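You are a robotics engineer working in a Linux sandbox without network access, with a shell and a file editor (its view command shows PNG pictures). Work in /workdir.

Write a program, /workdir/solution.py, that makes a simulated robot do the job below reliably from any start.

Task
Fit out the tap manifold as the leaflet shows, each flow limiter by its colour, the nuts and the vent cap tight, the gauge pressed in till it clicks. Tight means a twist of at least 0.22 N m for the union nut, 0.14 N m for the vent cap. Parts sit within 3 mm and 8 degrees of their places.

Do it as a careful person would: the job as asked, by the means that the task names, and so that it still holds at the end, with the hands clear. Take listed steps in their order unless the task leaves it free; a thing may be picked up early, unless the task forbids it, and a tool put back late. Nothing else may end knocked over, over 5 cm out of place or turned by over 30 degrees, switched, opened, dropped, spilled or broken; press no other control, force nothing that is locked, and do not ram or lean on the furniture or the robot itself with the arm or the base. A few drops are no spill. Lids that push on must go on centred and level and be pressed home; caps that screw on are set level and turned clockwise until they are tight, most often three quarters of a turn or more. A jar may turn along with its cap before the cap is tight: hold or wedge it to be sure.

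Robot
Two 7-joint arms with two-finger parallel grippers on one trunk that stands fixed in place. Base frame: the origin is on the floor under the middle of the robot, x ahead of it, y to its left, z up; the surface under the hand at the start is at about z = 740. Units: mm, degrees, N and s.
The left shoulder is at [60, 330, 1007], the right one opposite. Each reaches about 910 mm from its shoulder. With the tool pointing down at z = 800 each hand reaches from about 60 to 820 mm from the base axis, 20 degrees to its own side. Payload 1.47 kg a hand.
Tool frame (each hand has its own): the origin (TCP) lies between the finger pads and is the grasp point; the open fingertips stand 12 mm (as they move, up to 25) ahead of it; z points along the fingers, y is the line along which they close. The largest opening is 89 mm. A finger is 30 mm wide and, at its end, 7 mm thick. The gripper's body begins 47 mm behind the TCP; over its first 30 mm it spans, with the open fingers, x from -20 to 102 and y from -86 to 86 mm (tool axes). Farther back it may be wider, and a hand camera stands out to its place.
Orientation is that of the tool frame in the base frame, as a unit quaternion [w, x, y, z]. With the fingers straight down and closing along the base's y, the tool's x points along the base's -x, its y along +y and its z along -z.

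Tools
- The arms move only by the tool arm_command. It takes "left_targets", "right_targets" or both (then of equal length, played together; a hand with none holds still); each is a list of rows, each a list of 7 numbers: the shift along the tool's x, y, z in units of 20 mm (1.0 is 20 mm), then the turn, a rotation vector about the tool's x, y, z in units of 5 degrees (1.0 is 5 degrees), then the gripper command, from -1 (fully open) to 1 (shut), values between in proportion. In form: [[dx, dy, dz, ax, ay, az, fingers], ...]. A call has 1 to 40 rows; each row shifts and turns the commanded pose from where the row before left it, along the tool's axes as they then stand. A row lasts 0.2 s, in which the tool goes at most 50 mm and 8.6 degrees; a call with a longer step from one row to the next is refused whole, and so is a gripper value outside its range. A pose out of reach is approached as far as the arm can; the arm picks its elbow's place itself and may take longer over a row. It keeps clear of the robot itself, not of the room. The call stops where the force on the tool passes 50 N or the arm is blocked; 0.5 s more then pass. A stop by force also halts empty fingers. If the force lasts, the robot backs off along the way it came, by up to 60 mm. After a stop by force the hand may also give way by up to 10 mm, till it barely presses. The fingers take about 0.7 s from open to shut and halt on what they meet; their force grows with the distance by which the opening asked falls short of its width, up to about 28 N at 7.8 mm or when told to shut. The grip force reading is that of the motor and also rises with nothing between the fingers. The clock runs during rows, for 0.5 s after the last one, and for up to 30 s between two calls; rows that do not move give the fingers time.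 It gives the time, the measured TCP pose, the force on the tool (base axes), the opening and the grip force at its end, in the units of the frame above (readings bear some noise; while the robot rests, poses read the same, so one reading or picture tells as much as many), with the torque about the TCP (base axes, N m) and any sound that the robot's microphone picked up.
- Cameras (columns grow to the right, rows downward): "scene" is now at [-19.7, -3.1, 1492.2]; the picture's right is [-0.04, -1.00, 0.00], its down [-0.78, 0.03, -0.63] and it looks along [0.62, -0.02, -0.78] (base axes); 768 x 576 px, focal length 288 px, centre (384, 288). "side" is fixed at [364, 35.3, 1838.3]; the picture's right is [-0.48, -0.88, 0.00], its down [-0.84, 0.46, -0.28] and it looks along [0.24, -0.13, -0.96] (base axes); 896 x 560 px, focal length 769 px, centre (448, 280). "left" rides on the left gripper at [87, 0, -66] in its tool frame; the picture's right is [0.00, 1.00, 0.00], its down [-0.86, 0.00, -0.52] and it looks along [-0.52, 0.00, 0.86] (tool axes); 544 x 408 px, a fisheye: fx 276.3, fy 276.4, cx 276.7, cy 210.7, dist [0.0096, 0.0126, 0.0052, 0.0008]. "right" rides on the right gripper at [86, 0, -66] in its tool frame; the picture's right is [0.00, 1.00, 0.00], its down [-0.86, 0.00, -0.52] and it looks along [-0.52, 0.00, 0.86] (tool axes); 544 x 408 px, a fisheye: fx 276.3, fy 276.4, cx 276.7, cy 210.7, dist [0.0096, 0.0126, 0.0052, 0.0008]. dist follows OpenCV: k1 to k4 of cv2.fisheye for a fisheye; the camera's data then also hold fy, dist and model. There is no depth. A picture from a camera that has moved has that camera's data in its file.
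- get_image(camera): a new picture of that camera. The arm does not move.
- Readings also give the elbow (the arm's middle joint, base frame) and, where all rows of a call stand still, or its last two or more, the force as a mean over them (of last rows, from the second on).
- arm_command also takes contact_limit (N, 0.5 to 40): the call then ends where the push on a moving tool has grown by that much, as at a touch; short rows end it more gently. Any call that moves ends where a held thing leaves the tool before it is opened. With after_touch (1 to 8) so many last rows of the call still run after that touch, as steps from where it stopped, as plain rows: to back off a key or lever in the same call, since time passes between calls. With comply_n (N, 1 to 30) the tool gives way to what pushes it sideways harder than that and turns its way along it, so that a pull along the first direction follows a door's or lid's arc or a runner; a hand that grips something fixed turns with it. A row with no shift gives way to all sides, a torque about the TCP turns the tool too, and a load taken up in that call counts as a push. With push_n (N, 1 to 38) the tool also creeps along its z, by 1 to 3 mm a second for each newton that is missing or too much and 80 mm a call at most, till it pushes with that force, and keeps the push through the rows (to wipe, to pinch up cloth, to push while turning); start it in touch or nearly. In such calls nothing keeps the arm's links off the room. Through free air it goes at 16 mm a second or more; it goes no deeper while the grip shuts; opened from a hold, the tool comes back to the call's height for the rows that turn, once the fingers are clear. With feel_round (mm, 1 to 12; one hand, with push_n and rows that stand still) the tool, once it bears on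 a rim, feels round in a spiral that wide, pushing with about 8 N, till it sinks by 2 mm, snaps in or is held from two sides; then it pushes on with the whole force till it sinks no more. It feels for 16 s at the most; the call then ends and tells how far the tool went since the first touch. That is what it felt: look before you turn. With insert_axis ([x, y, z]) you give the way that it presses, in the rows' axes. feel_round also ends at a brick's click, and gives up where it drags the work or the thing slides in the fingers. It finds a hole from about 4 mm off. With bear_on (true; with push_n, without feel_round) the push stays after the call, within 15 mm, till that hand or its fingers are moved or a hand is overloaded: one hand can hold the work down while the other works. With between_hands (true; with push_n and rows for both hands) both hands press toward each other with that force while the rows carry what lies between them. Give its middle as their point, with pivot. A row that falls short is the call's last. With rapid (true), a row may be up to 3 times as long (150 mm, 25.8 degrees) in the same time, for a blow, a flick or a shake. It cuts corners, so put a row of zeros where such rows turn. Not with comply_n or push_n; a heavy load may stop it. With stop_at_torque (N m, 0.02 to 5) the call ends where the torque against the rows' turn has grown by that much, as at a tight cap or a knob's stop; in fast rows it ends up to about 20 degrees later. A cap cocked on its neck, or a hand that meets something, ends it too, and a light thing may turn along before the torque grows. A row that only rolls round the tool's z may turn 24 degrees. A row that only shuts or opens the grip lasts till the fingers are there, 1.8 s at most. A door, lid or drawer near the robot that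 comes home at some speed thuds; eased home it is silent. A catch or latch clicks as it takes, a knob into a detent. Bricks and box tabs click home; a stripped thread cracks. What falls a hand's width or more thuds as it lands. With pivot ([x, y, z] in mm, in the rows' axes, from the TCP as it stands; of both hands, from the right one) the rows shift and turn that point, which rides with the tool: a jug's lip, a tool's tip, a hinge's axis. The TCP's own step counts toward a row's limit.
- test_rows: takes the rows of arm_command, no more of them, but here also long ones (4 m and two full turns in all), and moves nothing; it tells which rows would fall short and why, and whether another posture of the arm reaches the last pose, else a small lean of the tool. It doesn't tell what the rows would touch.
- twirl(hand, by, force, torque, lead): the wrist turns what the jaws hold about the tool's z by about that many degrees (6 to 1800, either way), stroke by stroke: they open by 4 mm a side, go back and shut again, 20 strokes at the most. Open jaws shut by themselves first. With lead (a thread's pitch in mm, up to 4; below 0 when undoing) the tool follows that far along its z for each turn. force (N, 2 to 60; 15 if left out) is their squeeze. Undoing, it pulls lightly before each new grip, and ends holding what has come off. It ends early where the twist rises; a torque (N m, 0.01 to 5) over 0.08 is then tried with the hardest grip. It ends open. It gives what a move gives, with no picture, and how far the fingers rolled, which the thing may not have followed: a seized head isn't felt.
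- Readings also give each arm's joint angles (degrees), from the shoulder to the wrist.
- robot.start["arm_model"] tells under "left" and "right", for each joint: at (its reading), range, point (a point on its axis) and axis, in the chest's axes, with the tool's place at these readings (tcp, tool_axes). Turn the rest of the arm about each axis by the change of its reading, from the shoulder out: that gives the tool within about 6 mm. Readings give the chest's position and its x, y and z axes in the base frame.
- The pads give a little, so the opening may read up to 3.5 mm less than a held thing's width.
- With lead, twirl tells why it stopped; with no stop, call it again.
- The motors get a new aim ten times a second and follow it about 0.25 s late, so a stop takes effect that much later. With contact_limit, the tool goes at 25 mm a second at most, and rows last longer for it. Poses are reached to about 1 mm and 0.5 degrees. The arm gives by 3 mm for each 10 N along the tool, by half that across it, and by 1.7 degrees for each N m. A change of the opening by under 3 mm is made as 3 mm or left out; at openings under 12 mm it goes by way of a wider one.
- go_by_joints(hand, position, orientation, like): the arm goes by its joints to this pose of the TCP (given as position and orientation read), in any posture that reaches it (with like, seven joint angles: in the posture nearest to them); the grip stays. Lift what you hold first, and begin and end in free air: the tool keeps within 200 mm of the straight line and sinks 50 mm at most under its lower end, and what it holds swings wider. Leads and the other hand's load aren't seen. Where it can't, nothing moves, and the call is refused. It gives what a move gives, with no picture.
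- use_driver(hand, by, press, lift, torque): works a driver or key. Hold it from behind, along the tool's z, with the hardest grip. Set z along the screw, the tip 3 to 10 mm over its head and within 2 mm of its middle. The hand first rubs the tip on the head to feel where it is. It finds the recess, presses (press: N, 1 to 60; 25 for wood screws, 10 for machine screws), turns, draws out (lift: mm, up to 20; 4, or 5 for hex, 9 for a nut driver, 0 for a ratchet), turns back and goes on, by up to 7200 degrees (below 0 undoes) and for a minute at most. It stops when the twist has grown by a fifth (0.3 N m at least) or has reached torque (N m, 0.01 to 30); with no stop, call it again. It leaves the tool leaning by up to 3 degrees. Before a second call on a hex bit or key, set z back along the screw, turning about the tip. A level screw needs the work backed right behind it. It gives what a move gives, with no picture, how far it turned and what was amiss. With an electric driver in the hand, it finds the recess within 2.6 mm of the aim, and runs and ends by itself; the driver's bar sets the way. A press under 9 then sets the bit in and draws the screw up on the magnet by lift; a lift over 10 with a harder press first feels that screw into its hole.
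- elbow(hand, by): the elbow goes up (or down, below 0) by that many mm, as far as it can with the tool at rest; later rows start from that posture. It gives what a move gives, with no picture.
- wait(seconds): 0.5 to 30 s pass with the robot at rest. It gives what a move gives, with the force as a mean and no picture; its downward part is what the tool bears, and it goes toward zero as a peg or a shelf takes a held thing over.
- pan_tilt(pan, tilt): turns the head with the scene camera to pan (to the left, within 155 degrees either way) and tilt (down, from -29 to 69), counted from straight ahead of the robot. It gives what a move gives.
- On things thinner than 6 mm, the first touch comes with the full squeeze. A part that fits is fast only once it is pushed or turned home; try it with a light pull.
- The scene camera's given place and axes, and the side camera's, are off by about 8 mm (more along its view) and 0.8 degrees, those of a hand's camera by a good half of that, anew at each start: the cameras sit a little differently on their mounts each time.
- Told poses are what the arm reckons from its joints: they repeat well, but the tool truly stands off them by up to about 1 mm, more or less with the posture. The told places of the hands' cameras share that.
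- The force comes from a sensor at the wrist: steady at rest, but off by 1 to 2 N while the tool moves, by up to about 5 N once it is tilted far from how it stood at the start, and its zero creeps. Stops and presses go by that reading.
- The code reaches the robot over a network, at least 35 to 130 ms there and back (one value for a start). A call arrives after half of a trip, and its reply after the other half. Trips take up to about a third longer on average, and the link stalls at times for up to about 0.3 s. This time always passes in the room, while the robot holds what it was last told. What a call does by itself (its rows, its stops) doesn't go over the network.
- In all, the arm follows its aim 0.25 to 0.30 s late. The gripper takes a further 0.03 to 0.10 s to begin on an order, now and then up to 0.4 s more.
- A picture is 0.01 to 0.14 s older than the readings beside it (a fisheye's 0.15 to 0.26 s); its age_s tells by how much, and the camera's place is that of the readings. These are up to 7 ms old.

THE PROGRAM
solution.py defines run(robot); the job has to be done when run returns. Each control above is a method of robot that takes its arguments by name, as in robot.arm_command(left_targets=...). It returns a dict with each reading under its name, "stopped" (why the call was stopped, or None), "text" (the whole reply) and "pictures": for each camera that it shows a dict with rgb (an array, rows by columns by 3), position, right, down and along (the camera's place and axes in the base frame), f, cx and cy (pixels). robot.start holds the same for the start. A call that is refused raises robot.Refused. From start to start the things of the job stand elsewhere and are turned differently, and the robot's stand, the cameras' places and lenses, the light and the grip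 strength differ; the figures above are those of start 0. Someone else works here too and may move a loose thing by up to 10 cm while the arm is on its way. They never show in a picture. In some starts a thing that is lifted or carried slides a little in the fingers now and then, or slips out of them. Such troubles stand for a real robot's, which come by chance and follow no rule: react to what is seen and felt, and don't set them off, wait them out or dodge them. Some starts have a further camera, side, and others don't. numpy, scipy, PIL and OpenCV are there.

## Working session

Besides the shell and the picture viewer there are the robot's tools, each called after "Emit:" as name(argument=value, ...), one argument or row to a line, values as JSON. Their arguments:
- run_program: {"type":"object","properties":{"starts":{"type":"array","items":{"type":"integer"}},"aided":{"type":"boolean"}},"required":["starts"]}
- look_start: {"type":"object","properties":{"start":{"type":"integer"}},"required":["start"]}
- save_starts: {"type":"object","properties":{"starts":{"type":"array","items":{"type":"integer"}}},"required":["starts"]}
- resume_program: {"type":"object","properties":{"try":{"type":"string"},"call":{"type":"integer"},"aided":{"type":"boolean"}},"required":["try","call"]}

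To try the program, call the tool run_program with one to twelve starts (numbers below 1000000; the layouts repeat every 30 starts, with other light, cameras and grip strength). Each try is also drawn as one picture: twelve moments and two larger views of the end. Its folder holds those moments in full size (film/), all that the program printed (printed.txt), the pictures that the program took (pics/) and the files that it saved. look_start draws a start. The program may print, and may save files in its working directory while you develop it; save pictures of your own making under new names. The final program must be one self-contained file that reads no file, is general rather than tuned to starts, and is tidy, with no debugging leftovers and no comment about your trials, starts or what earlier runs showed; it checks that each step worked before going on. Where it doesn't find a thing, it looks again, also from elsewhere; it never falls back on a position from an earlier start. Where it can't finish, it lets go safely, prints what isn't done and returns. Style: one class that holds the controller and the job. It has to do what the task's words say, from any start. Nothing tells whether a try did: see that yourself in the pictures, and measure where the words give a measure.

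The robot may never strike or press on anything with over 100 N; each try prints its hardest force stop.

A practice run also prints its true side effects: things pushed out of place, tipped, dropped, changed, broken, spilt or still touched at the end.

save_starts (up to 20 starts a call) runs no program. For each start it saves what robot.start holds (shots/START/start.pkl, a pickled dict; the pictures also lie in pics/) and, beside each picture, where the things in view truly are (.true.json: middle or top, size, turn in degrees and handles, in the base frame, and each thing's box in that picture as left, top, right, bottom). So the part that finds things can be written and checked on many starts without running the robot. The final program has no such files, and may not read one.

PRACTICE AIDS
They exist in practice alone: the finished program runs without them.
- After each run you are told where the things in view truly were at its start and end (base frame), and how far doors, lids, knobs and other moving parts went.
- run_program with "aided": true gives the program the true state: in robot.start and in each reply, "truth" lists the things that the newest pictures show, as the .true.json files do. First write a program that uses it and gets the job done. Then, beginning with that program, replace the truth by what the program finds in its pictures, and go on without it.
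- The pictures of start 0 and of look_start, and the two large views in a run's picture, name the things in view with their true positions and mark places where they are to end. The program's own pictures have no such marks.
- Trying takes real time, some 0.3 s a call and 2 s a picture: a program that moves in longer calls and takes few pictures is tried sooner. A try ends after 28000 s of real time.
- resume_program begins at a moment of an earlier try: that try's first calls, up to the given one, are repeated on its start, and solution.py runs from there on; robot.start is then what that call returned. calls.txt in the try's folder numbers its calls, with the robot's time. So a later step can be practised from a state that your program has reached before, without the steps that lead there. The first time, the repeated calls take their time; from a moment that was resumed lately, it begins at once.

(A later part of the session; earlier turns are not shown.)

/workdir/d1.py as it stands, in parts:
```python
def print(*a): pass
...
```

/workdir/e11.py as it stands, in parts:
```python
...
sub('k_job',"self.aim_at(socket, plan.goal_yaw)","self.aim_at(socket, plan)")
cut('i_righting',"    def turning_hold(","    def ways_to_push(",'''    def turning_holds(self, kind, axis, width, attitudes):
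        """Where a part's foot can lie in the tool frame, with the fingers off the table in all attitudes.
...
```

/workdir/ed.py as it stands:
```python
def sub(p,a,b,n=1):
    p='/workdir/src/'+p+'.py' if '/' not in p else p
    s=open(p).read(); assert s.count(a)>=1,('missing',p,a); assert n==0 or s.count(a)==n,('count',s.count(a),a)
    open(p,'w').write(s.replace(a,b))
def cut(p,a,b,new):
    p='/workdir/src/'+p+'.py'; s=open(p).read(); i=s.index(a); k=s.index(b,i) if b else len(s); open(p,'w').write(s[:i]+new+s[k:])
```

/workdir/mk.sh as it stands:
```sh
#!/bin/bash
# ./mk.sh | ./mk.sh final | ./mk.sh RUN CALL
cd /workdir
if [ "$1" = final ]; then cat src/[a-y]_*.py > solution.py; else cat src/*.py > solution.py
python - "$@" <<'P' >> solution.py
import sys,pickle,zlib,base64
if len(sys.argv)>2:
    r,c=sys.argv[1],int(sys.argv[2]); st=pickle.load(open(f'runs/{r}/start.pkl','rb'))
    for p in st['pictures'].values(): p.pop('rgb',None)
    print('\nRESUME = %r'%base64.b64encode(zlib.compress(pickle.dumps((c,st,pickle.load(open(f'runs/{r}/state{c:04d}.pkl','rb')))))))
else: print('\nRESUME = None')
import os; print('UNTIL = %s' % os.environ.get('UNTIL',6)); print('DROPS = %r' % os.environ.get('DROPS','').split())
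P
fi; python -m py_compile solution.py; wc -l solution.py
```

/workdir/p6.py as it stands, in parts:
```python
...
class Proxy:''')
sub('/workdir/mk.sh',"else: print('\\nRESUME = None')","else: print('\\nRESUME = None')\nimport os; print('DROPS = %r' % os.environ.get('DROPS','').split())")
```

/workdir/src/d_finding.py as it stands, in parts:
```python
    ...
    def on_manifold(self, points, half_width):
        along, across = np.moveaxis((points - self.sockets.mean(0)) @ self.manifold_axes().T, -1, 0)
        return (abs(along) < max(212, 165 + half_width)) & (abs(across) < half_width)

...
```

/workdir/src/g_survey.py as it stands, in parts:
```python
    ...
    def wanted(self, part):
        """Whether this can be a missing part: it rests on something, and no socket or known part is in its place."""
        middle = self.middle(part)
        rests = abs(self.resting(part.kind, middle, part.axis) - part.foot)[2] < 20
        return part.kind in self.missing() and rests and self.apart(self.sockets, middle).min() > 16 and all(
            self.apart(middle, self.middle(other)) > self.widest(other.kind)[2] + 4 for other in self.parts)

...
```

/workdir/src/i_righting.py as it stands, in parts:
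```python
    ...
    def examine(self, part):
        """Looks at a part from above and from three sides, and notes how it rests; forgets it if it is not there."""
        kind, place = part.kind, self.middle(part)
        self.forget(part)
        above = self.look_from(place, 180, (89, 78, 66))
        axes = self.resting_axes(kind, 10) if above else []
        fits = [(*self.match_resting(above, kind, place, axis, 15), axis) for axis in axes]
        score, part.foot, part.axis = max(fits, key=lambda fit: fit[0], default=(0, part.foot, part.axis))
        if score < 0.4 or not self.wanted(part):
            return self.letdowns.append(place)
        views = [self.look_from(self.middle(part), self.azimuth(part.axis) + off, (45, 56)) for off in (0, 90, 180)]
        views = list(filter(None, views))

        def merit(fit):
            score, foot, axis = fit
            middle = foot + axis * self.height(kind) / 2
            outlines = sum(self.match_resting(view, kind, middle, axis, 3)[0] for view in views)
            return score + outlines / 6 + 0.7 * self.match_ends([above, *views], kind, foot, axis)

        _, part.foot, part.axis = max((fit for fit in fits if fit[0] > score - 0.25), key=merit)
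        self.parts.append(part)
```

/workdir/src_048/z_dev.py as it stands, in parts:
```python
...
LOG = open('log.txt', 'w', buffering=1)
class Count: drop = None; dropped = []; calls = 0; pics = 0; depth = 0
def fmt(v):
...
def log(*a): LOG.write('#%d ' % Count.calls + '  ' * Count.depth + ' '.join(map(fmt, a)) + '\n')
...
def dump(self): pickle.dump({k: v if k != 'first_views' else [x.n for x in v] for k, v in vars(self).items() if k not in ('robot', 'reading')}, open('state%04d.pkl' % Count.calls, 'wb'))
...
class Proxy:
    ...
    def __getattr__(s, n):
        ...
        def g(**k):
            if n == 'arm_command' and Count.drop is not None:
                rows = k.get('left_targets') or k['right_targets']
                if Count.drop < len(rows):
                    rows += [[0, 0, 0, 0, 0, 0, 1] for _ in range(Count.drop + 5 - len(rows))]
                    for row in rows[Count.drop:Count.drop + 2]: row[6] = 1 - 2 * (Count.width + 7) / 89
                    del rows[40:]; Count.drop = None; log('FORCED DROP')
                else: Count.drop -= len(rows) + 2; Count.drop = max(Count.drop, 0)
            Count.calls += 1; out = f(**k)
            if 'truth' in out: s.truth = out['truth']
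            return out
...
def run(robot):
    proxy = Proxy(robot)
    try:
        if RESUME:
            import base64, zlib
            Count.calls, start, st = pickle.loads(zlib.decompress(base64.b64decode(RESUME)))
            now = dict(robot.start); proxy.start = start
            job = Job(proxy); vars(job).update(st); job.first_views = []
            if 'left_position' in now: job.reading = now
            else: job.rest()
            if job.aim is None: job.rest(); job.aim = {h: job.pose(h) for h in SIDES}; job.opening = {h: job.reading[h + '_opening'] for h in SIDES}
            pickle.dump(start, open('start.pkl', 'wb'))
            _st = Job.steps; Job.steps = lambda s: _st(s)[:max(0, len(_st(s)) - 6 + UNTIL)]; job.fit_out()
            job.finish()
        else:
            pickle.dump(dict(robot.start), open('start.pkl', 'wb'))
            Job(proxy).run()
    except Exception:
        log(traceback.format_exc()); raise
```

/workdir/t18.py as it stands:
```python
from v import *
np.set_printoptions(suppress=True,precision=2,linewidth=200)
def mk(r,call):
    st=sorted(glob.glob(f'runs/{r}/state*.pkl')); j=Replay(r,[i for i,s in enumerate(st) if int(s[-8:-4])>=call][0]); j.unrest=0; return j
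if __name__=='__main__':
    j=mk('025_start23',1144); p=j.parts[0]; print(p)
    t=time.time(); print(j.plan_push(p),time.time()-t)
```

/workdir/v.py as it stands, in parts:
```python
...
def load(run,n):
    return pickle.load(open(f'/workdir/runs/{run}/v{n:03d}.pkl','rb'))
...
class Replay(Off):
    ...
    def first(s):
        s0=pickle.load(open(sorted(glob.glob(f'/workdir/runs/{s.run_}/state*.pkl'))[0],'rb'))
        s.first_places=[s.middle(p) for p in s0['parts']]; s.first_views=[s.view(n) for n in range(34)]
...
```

View /workdir/tmp/s.png

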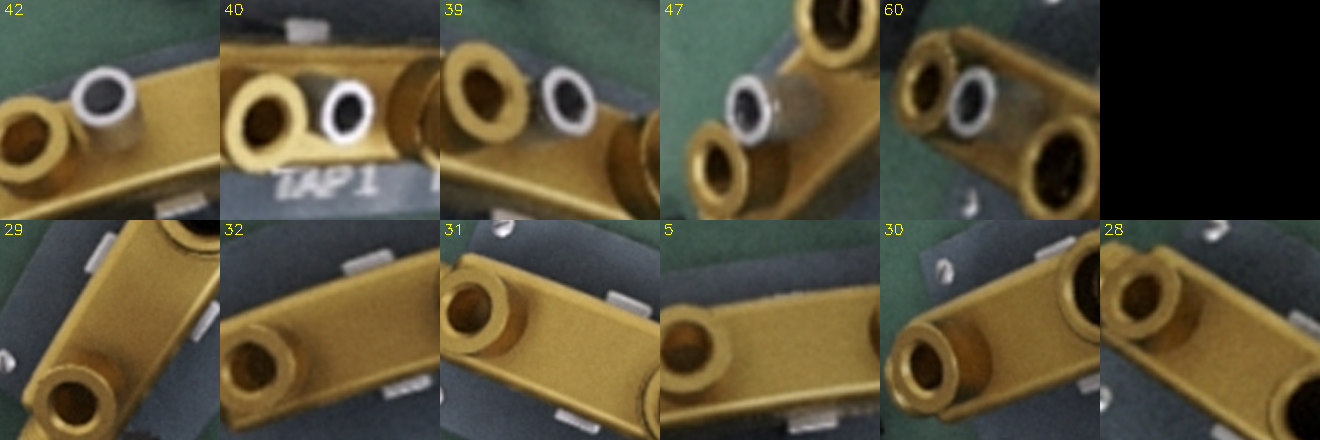

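```bash
cd /workdir && python - <<'P'
from ed import sub
sub('i_righting',"""        if score < 0.4 or not self.wanted(part):
            return self.letdowns.append(place)
""","""        if score < (0.25 if self.on_manifold(place, 20) else 0.4) or not self.wanted(part):
            self.letdowns.append(place)
            return
""")
sub('z_dev',"""job.first_views = []
""","""job.first_views = []
            try: job.first_views, job.first_places = pickle.load(open('/workdir/tmp/first.pkl', 'rb')); log('FIRST VIEWS LOADED')
            except Exception as e: log('no first views', str(e))
            Count.limit = Count.calls + LIMIT
""")
sub('z_dev',"class Count: drop = None;","class Count: limit = 10 ** 9; drop = None;")
sub('z_dev',"            Count.calls += 1; out = f(**k)","            assert Count.calls < Count.limit, 'dev call limit'\n            Count.calls += 1; out = f(**k)")
sub('/workdir/mk.sh',"import os; print(","import os; print('LIMIT = %s' % os.environ.get('LIMIT',350)); print(")
P
cat > first.py <<'P'
from t18 import *
j=mk(sys.argv[1],0); j.first()
for v in j.first_views: v.hue=None; v.layer=None
pickle.dump((j.first_views,j.first_places),open('tmp/first.pkl','wb'))
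P
./mk.sh >/dev/null; python first.py 050_start155; ls -la tmp/first.pkl; UNTIL=1 LIMIT=300 ./mk.sh 050_start155 128
```

```text
-rw-r--r-- 1 agent agent 90594272 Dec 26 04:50 tmp/first.pkl
1799 solution.py
```

Emit:
resume_program(
  try="050_start155",
  call=128,
  aided=true,
)

```text
start 155: the program ran to its end; ended at 388 s after 181 calls; force stops 0; side effects: none; picture: runs/053_start155/film.png
truly, at the start (base frame, mm): mesh strainer middle [608.0, 170.0, 750.0], turned 126.0 degrees; green flow limiter middle [503.0, -1.0, 748.0], turned 23.0 degrees; hose tail middle [469.0, 377.0, 760.0], turned -112.0 degrees; mesh strainer middle [438.0, 137.0, 750.0], turned -91.0 degrees; orange flow limiter middle [614.0, -320.0, 748.0], turned -144.0 degrees; hose tail middle [536.0, 354.0, 760.0], turned -65.0 degrees; mesh strainer middle [759.0, 170.0, 750.0], turned -139.0 degrees; blue flow limiter middle [515.0, -67.0, 748.0], turned -68.0 degrees; hose tail middle [617.0, 372.0, 760.0], turned 26.0 degrees; mesh strainer middle [793.0, 247.0, 750.0], turned 28.0 degrees; green flow limiter middle [534.0, -254.0, 748.0], turned 24.0 degrees; hose tail middle [519.0, 129.0, 760.0], turned 151.0 degrees; union nut middle [582.0, 51.0, 752.0], turned 148.0 degrees; union nut middle [585.0, -47.0, 752.0], turned 24.0 degrees; union nut middle [648.0, -191.0, 752.0], turned -68.0 degrees; union nut middle [677.0, -330.0, 752.0], turned 26.0 degrees
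truly, at the end (base frame, mm): mesh strainer middle [686.0, 93.0, 801.0], turned 126.0 degrees; green flow limiter middle [503.0, -1.0, 748.0], turned 23.0 degrees; hose tail middle [469.0, 377.0, 760.0], turned -112.0 degrees; mesh strainer middle [686.0, -39.0, 801.0], turned -126.0 degrees; orange flow limiter middle [614.0, -320.0, 748.0], turned -144.0 degrees; hose tail middle [536.0, 354.0, 760.0], turned -65.0 degrees; mesh strainer middle [686.0, 27.0, 801.0], turned 162.0 degrees; blue flow limiter middle [515.0, -67.0, 748.0], turned -68.0 degrees; hose tail middle [617.0, 372.0, 760.0], turned 26.0 degrees; mesh strainer middle [686.0, 159.0, 801.0], turned 91.0 degrees; green flow limiter middle [534.0, -254.0, 748.0], turned 24.0 degrees; hose tail middle [519.0, 129.0, 760.0], turned 151.0 degrees; union nut middle [582.0, 51.0, 752.0], turned 148.0 degrees; union nut middle [585.0, -47.0, 752.0], turned 24.0 degrees; union nut middle [648.0, -191.0, 752.0], turned -68.0 degrees; union nut middle [677.0, -330.0, 752.0], turned 26.0 degrees
The manifold is fitted out.
```

```bash
cd /workdir && grep -n "FIRST\|no first\|EXAMINED\|find_strays\|SETBACK" runs/053_start155/log.txt | cut -c1-200 | head; head -20 t29.py; nproc; (timeout 200 python t29.py 1 150 > tmp/t29_1.txt 2>&1 &) ; (timeout 250 python t19.py 5 40 > tmp/t19_1.txt 2>&1 &); (timeout 250 python t25.py 5 40 > tmp/t25_1.txt 2>&1 &) ; sleep 200; tail -15 tmp/t29_1.txt tmp/t19_1.txt tmp/t25_1.txt 2>/dev/null || for f in tmp/t29_1.txt tmp/t19_1.txt tmp/t25_1.txt; do tail -n 15 $f; done
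```

```text
1:#128 FIRST VIEWS LOADED
4:#202   find_strays L24 strainer 0.18 -> L16
6:#218   EXAMINED strainer v24-27 True [688.4 200.6 800. ] az 0 el 90 (mesh s [-0.6 -1.4  0. ] tilt 0)
from t18 import *
import re
np.set_printoptions(suppress=True,precision=0,linewidth=200)
rng=np.random.default_rng(int(sys.argv[1])); SC=pickle.load(open('tmp/scen.pkl','rb')); T0=time.time(); J={}
while time.time()-T0<int(sys.argv[2]):
    k=int(rng.integers(30)); r,S=SC[k]
    j=mk(r,0); j.scenery=S; j.colours=('green','orange','blue','green'); j.misses=[]
    for _ in range(int(rng.integers(18))):
        p,s=j.next_pair(j.steps()[0]); j.forget(p); j.fitted[s].append(p.kind)
    p,s=j.next_pair(j.steps()[0]); cloud=j.obstacles(but=p); f=p.foot.copy(); R=j.widest(p.kind)[2]
    for _ in range(200):
        c=f+(50+50*rng.random())*j.heading(360*rng.random())
        if not(j.on_manifold(c,46+R) or j.under_leaflet(c,R+3) or j.apart(cloud,c).min()<R+6): break
    p.foot=c; t=time.time(); pl=j.plan_carry(p,s); res='direct'
    if pl.cost>12:
        res='relay'
        if j.plan_carry(p).cost==np.inf:
            res='turn'
            if j.plan_turn(p)[1] is None:
                res='neighbour' if any(o is not p and j.apart(o.foot,c)<70 and j.plan_carry(o).cost<np.inf for o in j.parts) else 'push' if j.plan_push(p)[0] else 'FAIL'
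2
direct 9 tail [820. 319.] [770. 313.] man [687.  10.] leaf [832. -26.   0.] near 41 0s
direct 24 strainer [492. 135.] [507.  87.] man [687.  11.] leaf [811.  64.  -3.] near 48 0s
direct 5 gauge [887. 298.] [858. 253.] man [687.  59.] leaf [760. -71.  -3.] near 57 1s
direct 2 strainer [572. 203.] [516. 148.] man [687.  11.] leaf [841. -71.   3.] near 69 0s
direct 9 tail [578. 390.] [502. 325.] man [687.  10.] leaf [832. -26.   0.] near 146 0s
direct 24 strainer [492. 135.] [463. 227.] man [687.  11.] leaf [811.  64.  -3.] near 27 0s
direct 23 tail [553. 326.] [578. 258.] man [687. -39.] leaf [766.  19.  -2.] near 25 0s
direct 17 strainer [589. 232.] [656. 188.] man [687. -40.] leaf [ 793. -155.    8.] near 12 1s
direct 19 green [ 545. -186.] [ 513. -245.] man [686. 110.] leaf [841.  91.   0.] near 80 0s
direct 1 strainer [554. 264.] [522. 332.] man [687.  10.] leaf [775.  34.  -3.] near 37 0s
direct 14 tail [ 495. -129.] [ 464. -202.] man [686. -91.] leaf [ 823. -182.    6.] near 105 0s
direct 4 orange [ 418. -191.] [ 479. -186.] man [686.  60.] leaf [814.  -2.  -2.] near 47 0s
direct 28 tail [ 590. -157.] [ 651. -155.] man [737.  10.] leaf [826. -56.  -4.] near 28 0s
direct 28 blue [ 606. -209.] [ 580. -267.] man [737.  10.] leaf [826. -56.  -4.] near 56 0s
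direct 16 green [ 497. -342.] [ 486. -410.] man [685. -89.] leaf [ 823. -128.   -8.] near 54 1s
turn 024_start11 645 nut [ 639. -135.] az 323 el 0 man [ -97. -145.] leaf [802. -38.   0.] 0s
turn 025_start18 693 nut [577. -65.] az 285 el -90 man [-109. -175.] leaf [841.  28.   0.] 1s
turn 025_start19 1244 cap [ 670. -254.] az 136 el 0 man [ -16. -364.] leaf [841.  91.   0.] 0s
turn 025_start22 1269 gauge [806. 194.] az 45 el 0 man [119. 285.] leaf [ 790. -116.   -4.] 0s
turn 025_start24 979 cap [ 786. -292.] az 254 el -90 man [ 100. -303.] leaf [811.  61.  -3.] 1s
turn 024_start12 393 tail [637. 265.] az 69 el -90 man [-100.  204.] leaf [880.  88.   0.] 9s
pinch 025_start21 1762 cap [ 716. -274.] az 79 el 0 man [ -21. -234.] leaf [886. -47.   0.] 3s
turn 025_start20 571 tail [609. 190.] az 195 el -14 man [-77. 130.] leaf [757. -41.   0.] 0s
turn 025_start19 565 tail [781. 272.] az 159 el -90 man [ 94. 163.] leaf [841.  91.   0.] 1s
turn 025_start18 274 blue [531. -56.] az 192 el 0 man [-155. -166.] leaf [841.  28.   0.] 0s
pinch 025_start21 539 blue [ 587. -187.] az 16 el 0 man [-150. -147.] leaf [886. -47.   0.] 1s
turn 025_start24 393 green [602. -86.] az 274 el 0 man [-84. -97.] leaf [811.  61.  -3.] 0s
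turn 024_start13 318 green [487.  81.] az 144 el -90 man [-200.   21.] leaf [817.  28.   3.] 1s
turn 024_start13 622 nut [493.  25.] az 86 el 0 man [-193.  -35.] leaf [817.  28.   3.] 0s
turn 025_start21 1134 nut [ 525. -249.] az 165 el 0 man [-212. -209.] leaf [886. -47.   0.] 1s
pinch 036_start81 114 strainer dx 64 y 120 X 738 az 68 el 0 leaf [886. -50.   0.] 2s
pinch 038_start39 825 tail dx 77 y 56 X 686 az 200 el -14 leaf [832. -26.   0.] 2s
turn 032_start76 115 strainer dx 68 y -30 X 686 az 113 el 90 leaf [ 823. -134.   -8.] 1s
pinch 038_start39 720 tail dx 78 y 315 X 686 az 281 el -14 leaf [832. -26.   0.] 2s
turn 032_start79 291 tail dx 67 y 72 X 686 az 359 el 90 leaf [841.  91.   0.] 2s
pinch 032_start78 318 tail dx 70 y 240 X 687 az 297 el -14 leaf [841.  28.   0.] 1s
pinch 032_start78 318 tail dx 76 y 319 X 687 az 95 el -14 leaf [841.  28.   0.] 2s
pinch 036_start80 115 strainer dx 25 y 259 X 687 az 240 el 0 leaf [757. -41.   0.] 3s
turn 032_start73 302 tail dx 59 y 291 X 687 az 109 el -14 leaf [817.  31.   3.] 0s
turn 032_start74 213 strainer dx 55 y 156 X 687 az 91 el 90 leaf [ 826. -188.    6.] 1s
turn 032_start76 115 strainer dx 35 y -31 X 686 az 358 el 90 leaf [ 823. -134.   -8.] 1s
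turn 038_start39 720 tail dx 62 y 312 X 686 az 187 el -14 leaf [832. -26.   0.] 0s
pinch 038_start36 565 tail dx 35 y -115 X 687 az 112 el -14 leaf [823.  28.   0.] 3s
pinch 032_start79 114 strainer dx 37 y 194 X 686 az 55 el 0 leaf [841.  91.   0.] 3s
turn 036_start80 115 strainer dx 78 y 255 X 687 az 158 el 0 leaf [757. -41.   0.] 0s
```

```bash
cd /workdir && for f in tmp/t29_1.txt tmp/t19_1.txt tmp/t25_1.txt; do echo $f; cut -d' ' -f1 $f | sort | uniq -c; grep -h FAIL $f | head -8; done; awk 'length>120' src/[a-y]_*.py; ./mk.sh final; python -m pyflakes solution.py 2>/dev/null; for n in $(grep -oP '(?<=def )\w+' solution.py); do c=$(grep -c "\b$n\b" solution.py); [ $c -lt 2 ] && echo unused $n; done; for n in $(grep -oP '^[A-Z_]+(, [A-Z_]+)*(?= =)' solution.py | tr -d ,); do c=$(grep -c "\b$n\b" solution.py); [ $c -lt 2 ] && echo unused $n; done; cat src/e_arms.py src/j_fastening.py
```

```text
tmp/t29_1.txt
    412 direct
      2 turn
tmp/t19_1.txt
     13 pinch
     27 turn
tmp/t25_1.txt
     27 pinch
     13 turn
1636 solution.py
unused __init__
    # ---------------------------------------------------------------- the arms

    def pose(self, hand):
        w, x, y, z = self.reading[hand + '_orientation']
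        return np.array(self.reading[hand + '_position'], float), Rotation.from_quat([x, y, z, w]).as_matrix()

    def force(self, hand):
        return np.array(self.reading[hand + '_contact_force'], float)

    def bearing(self, hand, point):
        """The direction from the hand's shoulder to the point."""
        shoulder = np.add(self.robot.start['arm_model'][hand]['point'][0], self.robot.start['chest position'])
        return self.azimuth(point - shoulder)

    def posture(self, hand, position, attitude):
        """Joint angles for this pose with the elbow up and little twist in the arm; None where out of reach."""
        model = self.robot.start['arm_model'][hand]
        position = position - np.array(self.robot.start['chest position'])
        anchors, axes = np.array(model['point']), np.array(model['axis'])
        joints = np.array([-SIDES[hand] * self.bearing(hand, position), 15, 0, 115, 0, 30, 0])
        twists = 5.0 * np.eye(7)[[2, 4]]
        for _ in range(40):
            turn, shift, points, directions = np.eye(3), np.zeros(3), [], []
            for anchor, axis, angle in zip(anchors, axes, np.radians(joints - model['at'])):
                points.append(turn @ anchor + shift)
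                directions.append(turn @ axis)
                step = cv2.Rodrigues(axis * angle)[0]
                turn, shift = turn @ step, shift + turn @ (anchor - step @ anchor)
            tcp = turn @ model['tcp'] + shift
            miss = np.append(position - tcp, 200 * cv2.Rodrigues(attitude @ model['tool_axes'] @ turn.T)[0])
            jacobian = np.vstack([np.cross(directions, tcp - points).T, 200 * np.transpose(directions), twists])
            change = np.degrees(np.linalg.solve(jacobian.T @ jacobian + 4 * np.eye(7),
                                                jacobian.T @ np.append(miss, -twists @ np.radians(joints))))
            joints += change / max(1, abs(change).max() / 20)
            if abs(change).max() < 0.3:
                break
        low, high = np.transpose(model['range'])
        easy = (joints > low + 8).all() and (joints < high - 8).all() and joints[3] > 48
        return joints if easy and np.linalg.norm(miss) < 2 else None

    def note(self, reading):
        self.reading = reading
        self.sounds += ' '.join(line for line in reading['text'].splitlines() if line.startswith('heard'))

    def play(self, hand, steps, **options):
        """Plays steps (shift in mm, turn in degrees, in tool axes); tells whether they ran to their end."""
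        self.parked.discard(hand)
        grip = 1 - 2 * self.opening[hand] / FULL_OPENING
        rows = [np.hstack([np.divide(shift, 20), np.divide(turn, 5), grip]).tolist() for shift, turn in steps]
        for first in range(0, len(rows), 40):
            try:
                self.note(self.robot.arm_command(**{hand + '_targets': rows[first:first + 40]}, **options))
            except self.robot.Refused as refusal:
                self.aim[hand] = self.pose(hand)
                raise Setback(f'a move was refused: {refusal}') from refusal
            lost = self.held is not None and not self.holding()
            if lost or self.reading['stopped']:
                self.aim[hand] = self.pose(hand)
                if lost:
                    raise Setback(f'the {self.held.kind} slipped in the fingers')
                return False
        return True

    def move(self, hand, position, attitude=None, step=None, **options):
        """Goes straight to a pose, more slowly with a part in the hand; tells whether the tool got there."""
        step = step or (45 if self.held is None else 22)
        start, axes = self.aim[hand]
        attitude = axes if attitude is None else attitude
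        turn = Rotation.from_matrix(axes.T @ attitude).as_rotvec(degrees=True)
        count = int(np.ceil(max(np.linalg.norm(position - start) / step, np.linalg.norm(turn) / 8, 1)))
        steps = [((position - start) / count @ axes @ cv2.Rodrigues(np.radians(turn) * row / count)[0], turn / count)
                 for row in range(count)]
        if not self.play(hand, steps, **options):
            return 'left the tool' in self.reading['stopped'] and self.move(hand, position, attitude, step, **options)
        distance, (reached, turned) = np.linalg.norm(position - start), self.pose(hand)
        arrived = np.linalg.norm(reached - position) < 4 + 0.01 * distance + 0.4 * np.linalg.norm(self.force(hand))
        if not arrived and np.linalg.norm(self.force(hand)) > 12:
            self.play(hand, [((reached - position) @ attitude / count, (0, 0, 0))] * count)
        trust = min(1.0, distance / 150 + np.linalg.norm(turn) / 30) if arrived else 1.0
        self.aim[hand] = position + trust * (reached - position), turned if trust > 0.5 else attitude
        return arrived

    def nudge(self, hand, shift):
        """Shifts the aim by one row, however far the tool follows: what it does not follow becomes a push."""
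        position, attitude = self.aim[hand]
        if self.play(hand, [(shift @ attitude, (0, 0, 0))]):
            self.aim[hand] = position + shift, attitude

    def rise(self, hand, by, **options):
        return self.move(hand, self.aim[hand][0] + by * UP, **options)

    def swing(self, hand, centre, angle, rise=0.0, step=7.0, **options):
        """Turns the tool about the vertical through the centre; tells whether it ran to the end."""
        position, attitude = self.aim[hand]
        pivot = np.append(centre[:2], position[2])
        count = int(np.ceil(abs(angle) / step))
        vertical = UP @ attitude
        if not self.play(hand, [(vertical * rise / count, vertical * angle / count)] * count,
                         pivot=[float(value) for value in (pivot - position) @ attitude], **options):
            return False
        turn = self.about_vertical(angle)
        self.aim[hand] = pivot + turn @ (position - pivot) + rise * UP, turn @ attitude
        return True

    def fingers(self, hand, opening):
        if opening != self.opening[hand]:
            self.opening[hand] = opening
            self.play(hand, [STILL])

    def rest(self):
        self.note(self.robot.wait(seconds=0.5))

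    def see(self, hand):
        """A view of the hand's camera, with the tool's pose by the camera's place, which is the steadier reading."""
        self.rest()
        view = self.make_view(hand, self.robot.get_image(camera=hand)['pictures'][hand])
        position, attitude = self.pose(hand)
        self.lens_places[hand].append((view.told[0] - position) @ attitude)
        view.tool = self.aim[hand] = view.told[0] - attitude @ np.mean(self.lens_places[hand], 0), attitude
        return view

    def parking(self, hand):
        position = np.array([400.0, 470.0 * SIDES[hand], TABLE + 260])
        return position, self.attitude(self.bearing(hand, position), 10)

    def twisted(self, hand, limit):
        """Whether the arm has strayed from its easy posture by more than the limit."""
        easy = self.posture(hand, *self.pose(hand))
        return easy is None or abs(easy - self.reading[hand + '_joint angles']).max() > limit

    def unwind(self, hand):
        """Goes by the joints to the parking place, in the easy posture."""
        position, attitude = self.parking(hand)
        x, y, z, w = map(float, Rotation.from_matrix(attitude).as_quat())
        for _ in range(3):
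            try:
                self.note(self.robot.go_by_joints(hand=hand, position=position.tolist(), orientation=[w, x, y, z],
                                                  like=self.posture(hand, position, attitude).tolist()))
                break
            except self.robot.Refused:
                self.rise(hand, 70)
        self.aim[hand] = self.pose(hand)

    def park(self, hand):
        if hand not in self.parked:
            self.travel(hand, *self.parking(hand))
            if self.twisted(hand, 15):
                self.unwind(hand)
            self.parked.add(hand)

    def use(self, hand):
        """Clears the way for this hand, and brings its arm back to the easy posture if it has strayed."""
        for other in SIDES:
            if other != hand or (self.held is None and self.twisted(hand, 30)):
                self.park(other)

    # ---------------------------------------------------------------- fastening

    def plan_strokes(self, kind, socket):
        """The hand, tilt, first yaw and length of the strokes that screw a part on at the socket."""
        cloud, foot = self.obstacles(but=socket), self.seat(kind, socket)
        best = SimpleNamespace(cost=np.inf)
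        for hand, tilt in itertools.product(SIDES, (5, 15, 25, 35)):
            yaws = self.bearing(hand, foot) + np.arange(72, -73, -18)
            costs = [self.awkwardness(hand, cloud, *self.grasp_pose(kind, foot, yaw, tilt), KINDS[kind].width + 10)
                     for yaw in yaws]
            for span in (6, 4, 2):
                for first in range(len(yaws) - span):
                    cost = max(costs[first:first + span + 1]) + 12 / span + tilt / 20 + abs(first + span / 2 - 4) / 4
                    if cost < best.cost:
                        best = SimpleNamespace(cost=cost, hand=hand, tilt=tilt, yaw=yaws[first], stroke=18 * span)
        if best.cost == np.inf:
            raise Setback(f'no hand can turn the {kind}')
        return best

    def twist(self, hand, centre):
        """The torque on the tool about the vertical through the centre."""
        lever = (self.pose(hand)[0] - centre) / 1000
        return self.reading[hand + '_wrist_torque'][2] + np.cross(lever, self.force(hand))[2]

    def tighten(self, hand, centre, zero, need):
        """Turns on in small steps till the twist, counted from the zero, is safely over the need; tells if it is."""
        for _ in range(14):
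            self.swing(hand, centre, -2.5)
            if self.twist(hand, centre) - zero > need + TWIST_MARGIN:
                return True
        return False

    def start_thread(self, place):
        """Sets the held nut or cap on its thread, gives it a first turn and lets go."""
        foot = place + (FITS[self.held.kind].rest + THREAD_TURNS * THREAD_PITCH) * UP
        if self.held_foot()[2] > foot[2] + 3:
            self.lead(foot + 3 * UP, limit=4)
        self.lead(foot - 1.0 * UP, limit=6)
        self.swing(self.held.hand, foot, -30, rise=-0.3)
        self.placed.turned = 30
        self.release()

    def screw_tight(self, kind, socket):
        """Turns the nut or cap down its thread, stroke by stroke, till it is tight."""
        plan = self.plan_strokes(kind, socket)
        hand, opening = plan.hand, KINDS[kind].width + 10
        foot = self.own_sockets[hand][socket] + (FITS[kind].rest + THREAD_TURNS * THREAD_PITCH) * UP
        self.use(hand)
        self.fingers(hand, opening)
        position, attitude = self.grasp_pose(kind, foot, plan.yaw, plan.tilt)
        self.travel(hand, position + 50 * UP, attitude)
        if not self.move(hand, position, step=10, contact_limit=6) and self.pose(hand)[0][2] > position[2] + 4:
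            raise Setback(f'the fingers met something at the {kind}')
        placed, tight = self.placed, False
        while not tight and placed.turned < 360 * (THREAD_TURNS + 1 + placed.tries):
            start = position - min(placed.turned / 360, THREAD_TURNS) * THREAD_PITCH * UP
            self.move(hand, start, attitude)
            if np.linalg.norm(self.aim[hand][0] - start) > 1:
                self.move(hand, start, attitude)
            zero = self.twist(hand, foot)
            self.fingers(hand, 0)
            if abs(self.reading[hand + '_opening'] - KINDS[kind].width) > 3:
                raise Setback(f'the {kind} is not on its thread')
            if not self.swing(hand, foot, -plan.stroke, rise=-0.3 - plan.stroke / 360 * THREAD_PITCH, step=6,
                              stop_at_torque=TIGHT[kind]):
                tight = self.tighten(hand, foot, zero, TIGHT[kind])
            twist = self.twist(hand, foot)
            placed.turned -= Rotation.from_matrix(self.pose(hand)[1] @ attitude.T).as_rotvec(degrees=True)[2]
            self.fingers(hand, opening)
            tight = tight and twist - self.twist(hand, foot) > TIGHT[kind] + TWIST_MARGIN / 2
        self.rise(hand, 50, step=15)
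        if not tight or placed.turned < 360 * (THREAD_TURNS - 1):
            raise Setback(f'the {kind} did not run down its thread and get tight')

    def press_home(self, place):
        """Presses the held gauge straight down till it clicks; if no click is heard, tries it with a light pull."""
        hand, lowest = self.held.hand, place[2] + FITS['gauge'].rest - 10
        before, self.sounds = self.force(hand), ''
        for _ in range(40):
            push, heard = self.force(hand) - before, 'snap' in self.sounds or 'click' in self.sounds
            if heard or push[2] > 36 or self.held_foot()[2] < lowest:
                break
            self.nudge(hand, 0.12 * push * [1, 1, 0] - 1.5 * UP)
        self.nudge(hand, self.pose(hand)[0] - self.aim[hand][0])
        if not heard and self.rise(hand, 8, step=1, contact_limit=4):
            raise Setback('the gauge did not click')
        self.placed.clicked = True
        self.release()
```

```bash
cd /workdir && cp solution.py tmp/final_B.py && rm -rf src_053 && cp -r src src_053 && grep -c "open(\|pickle\|truth" solution.py
```

```text
0
```

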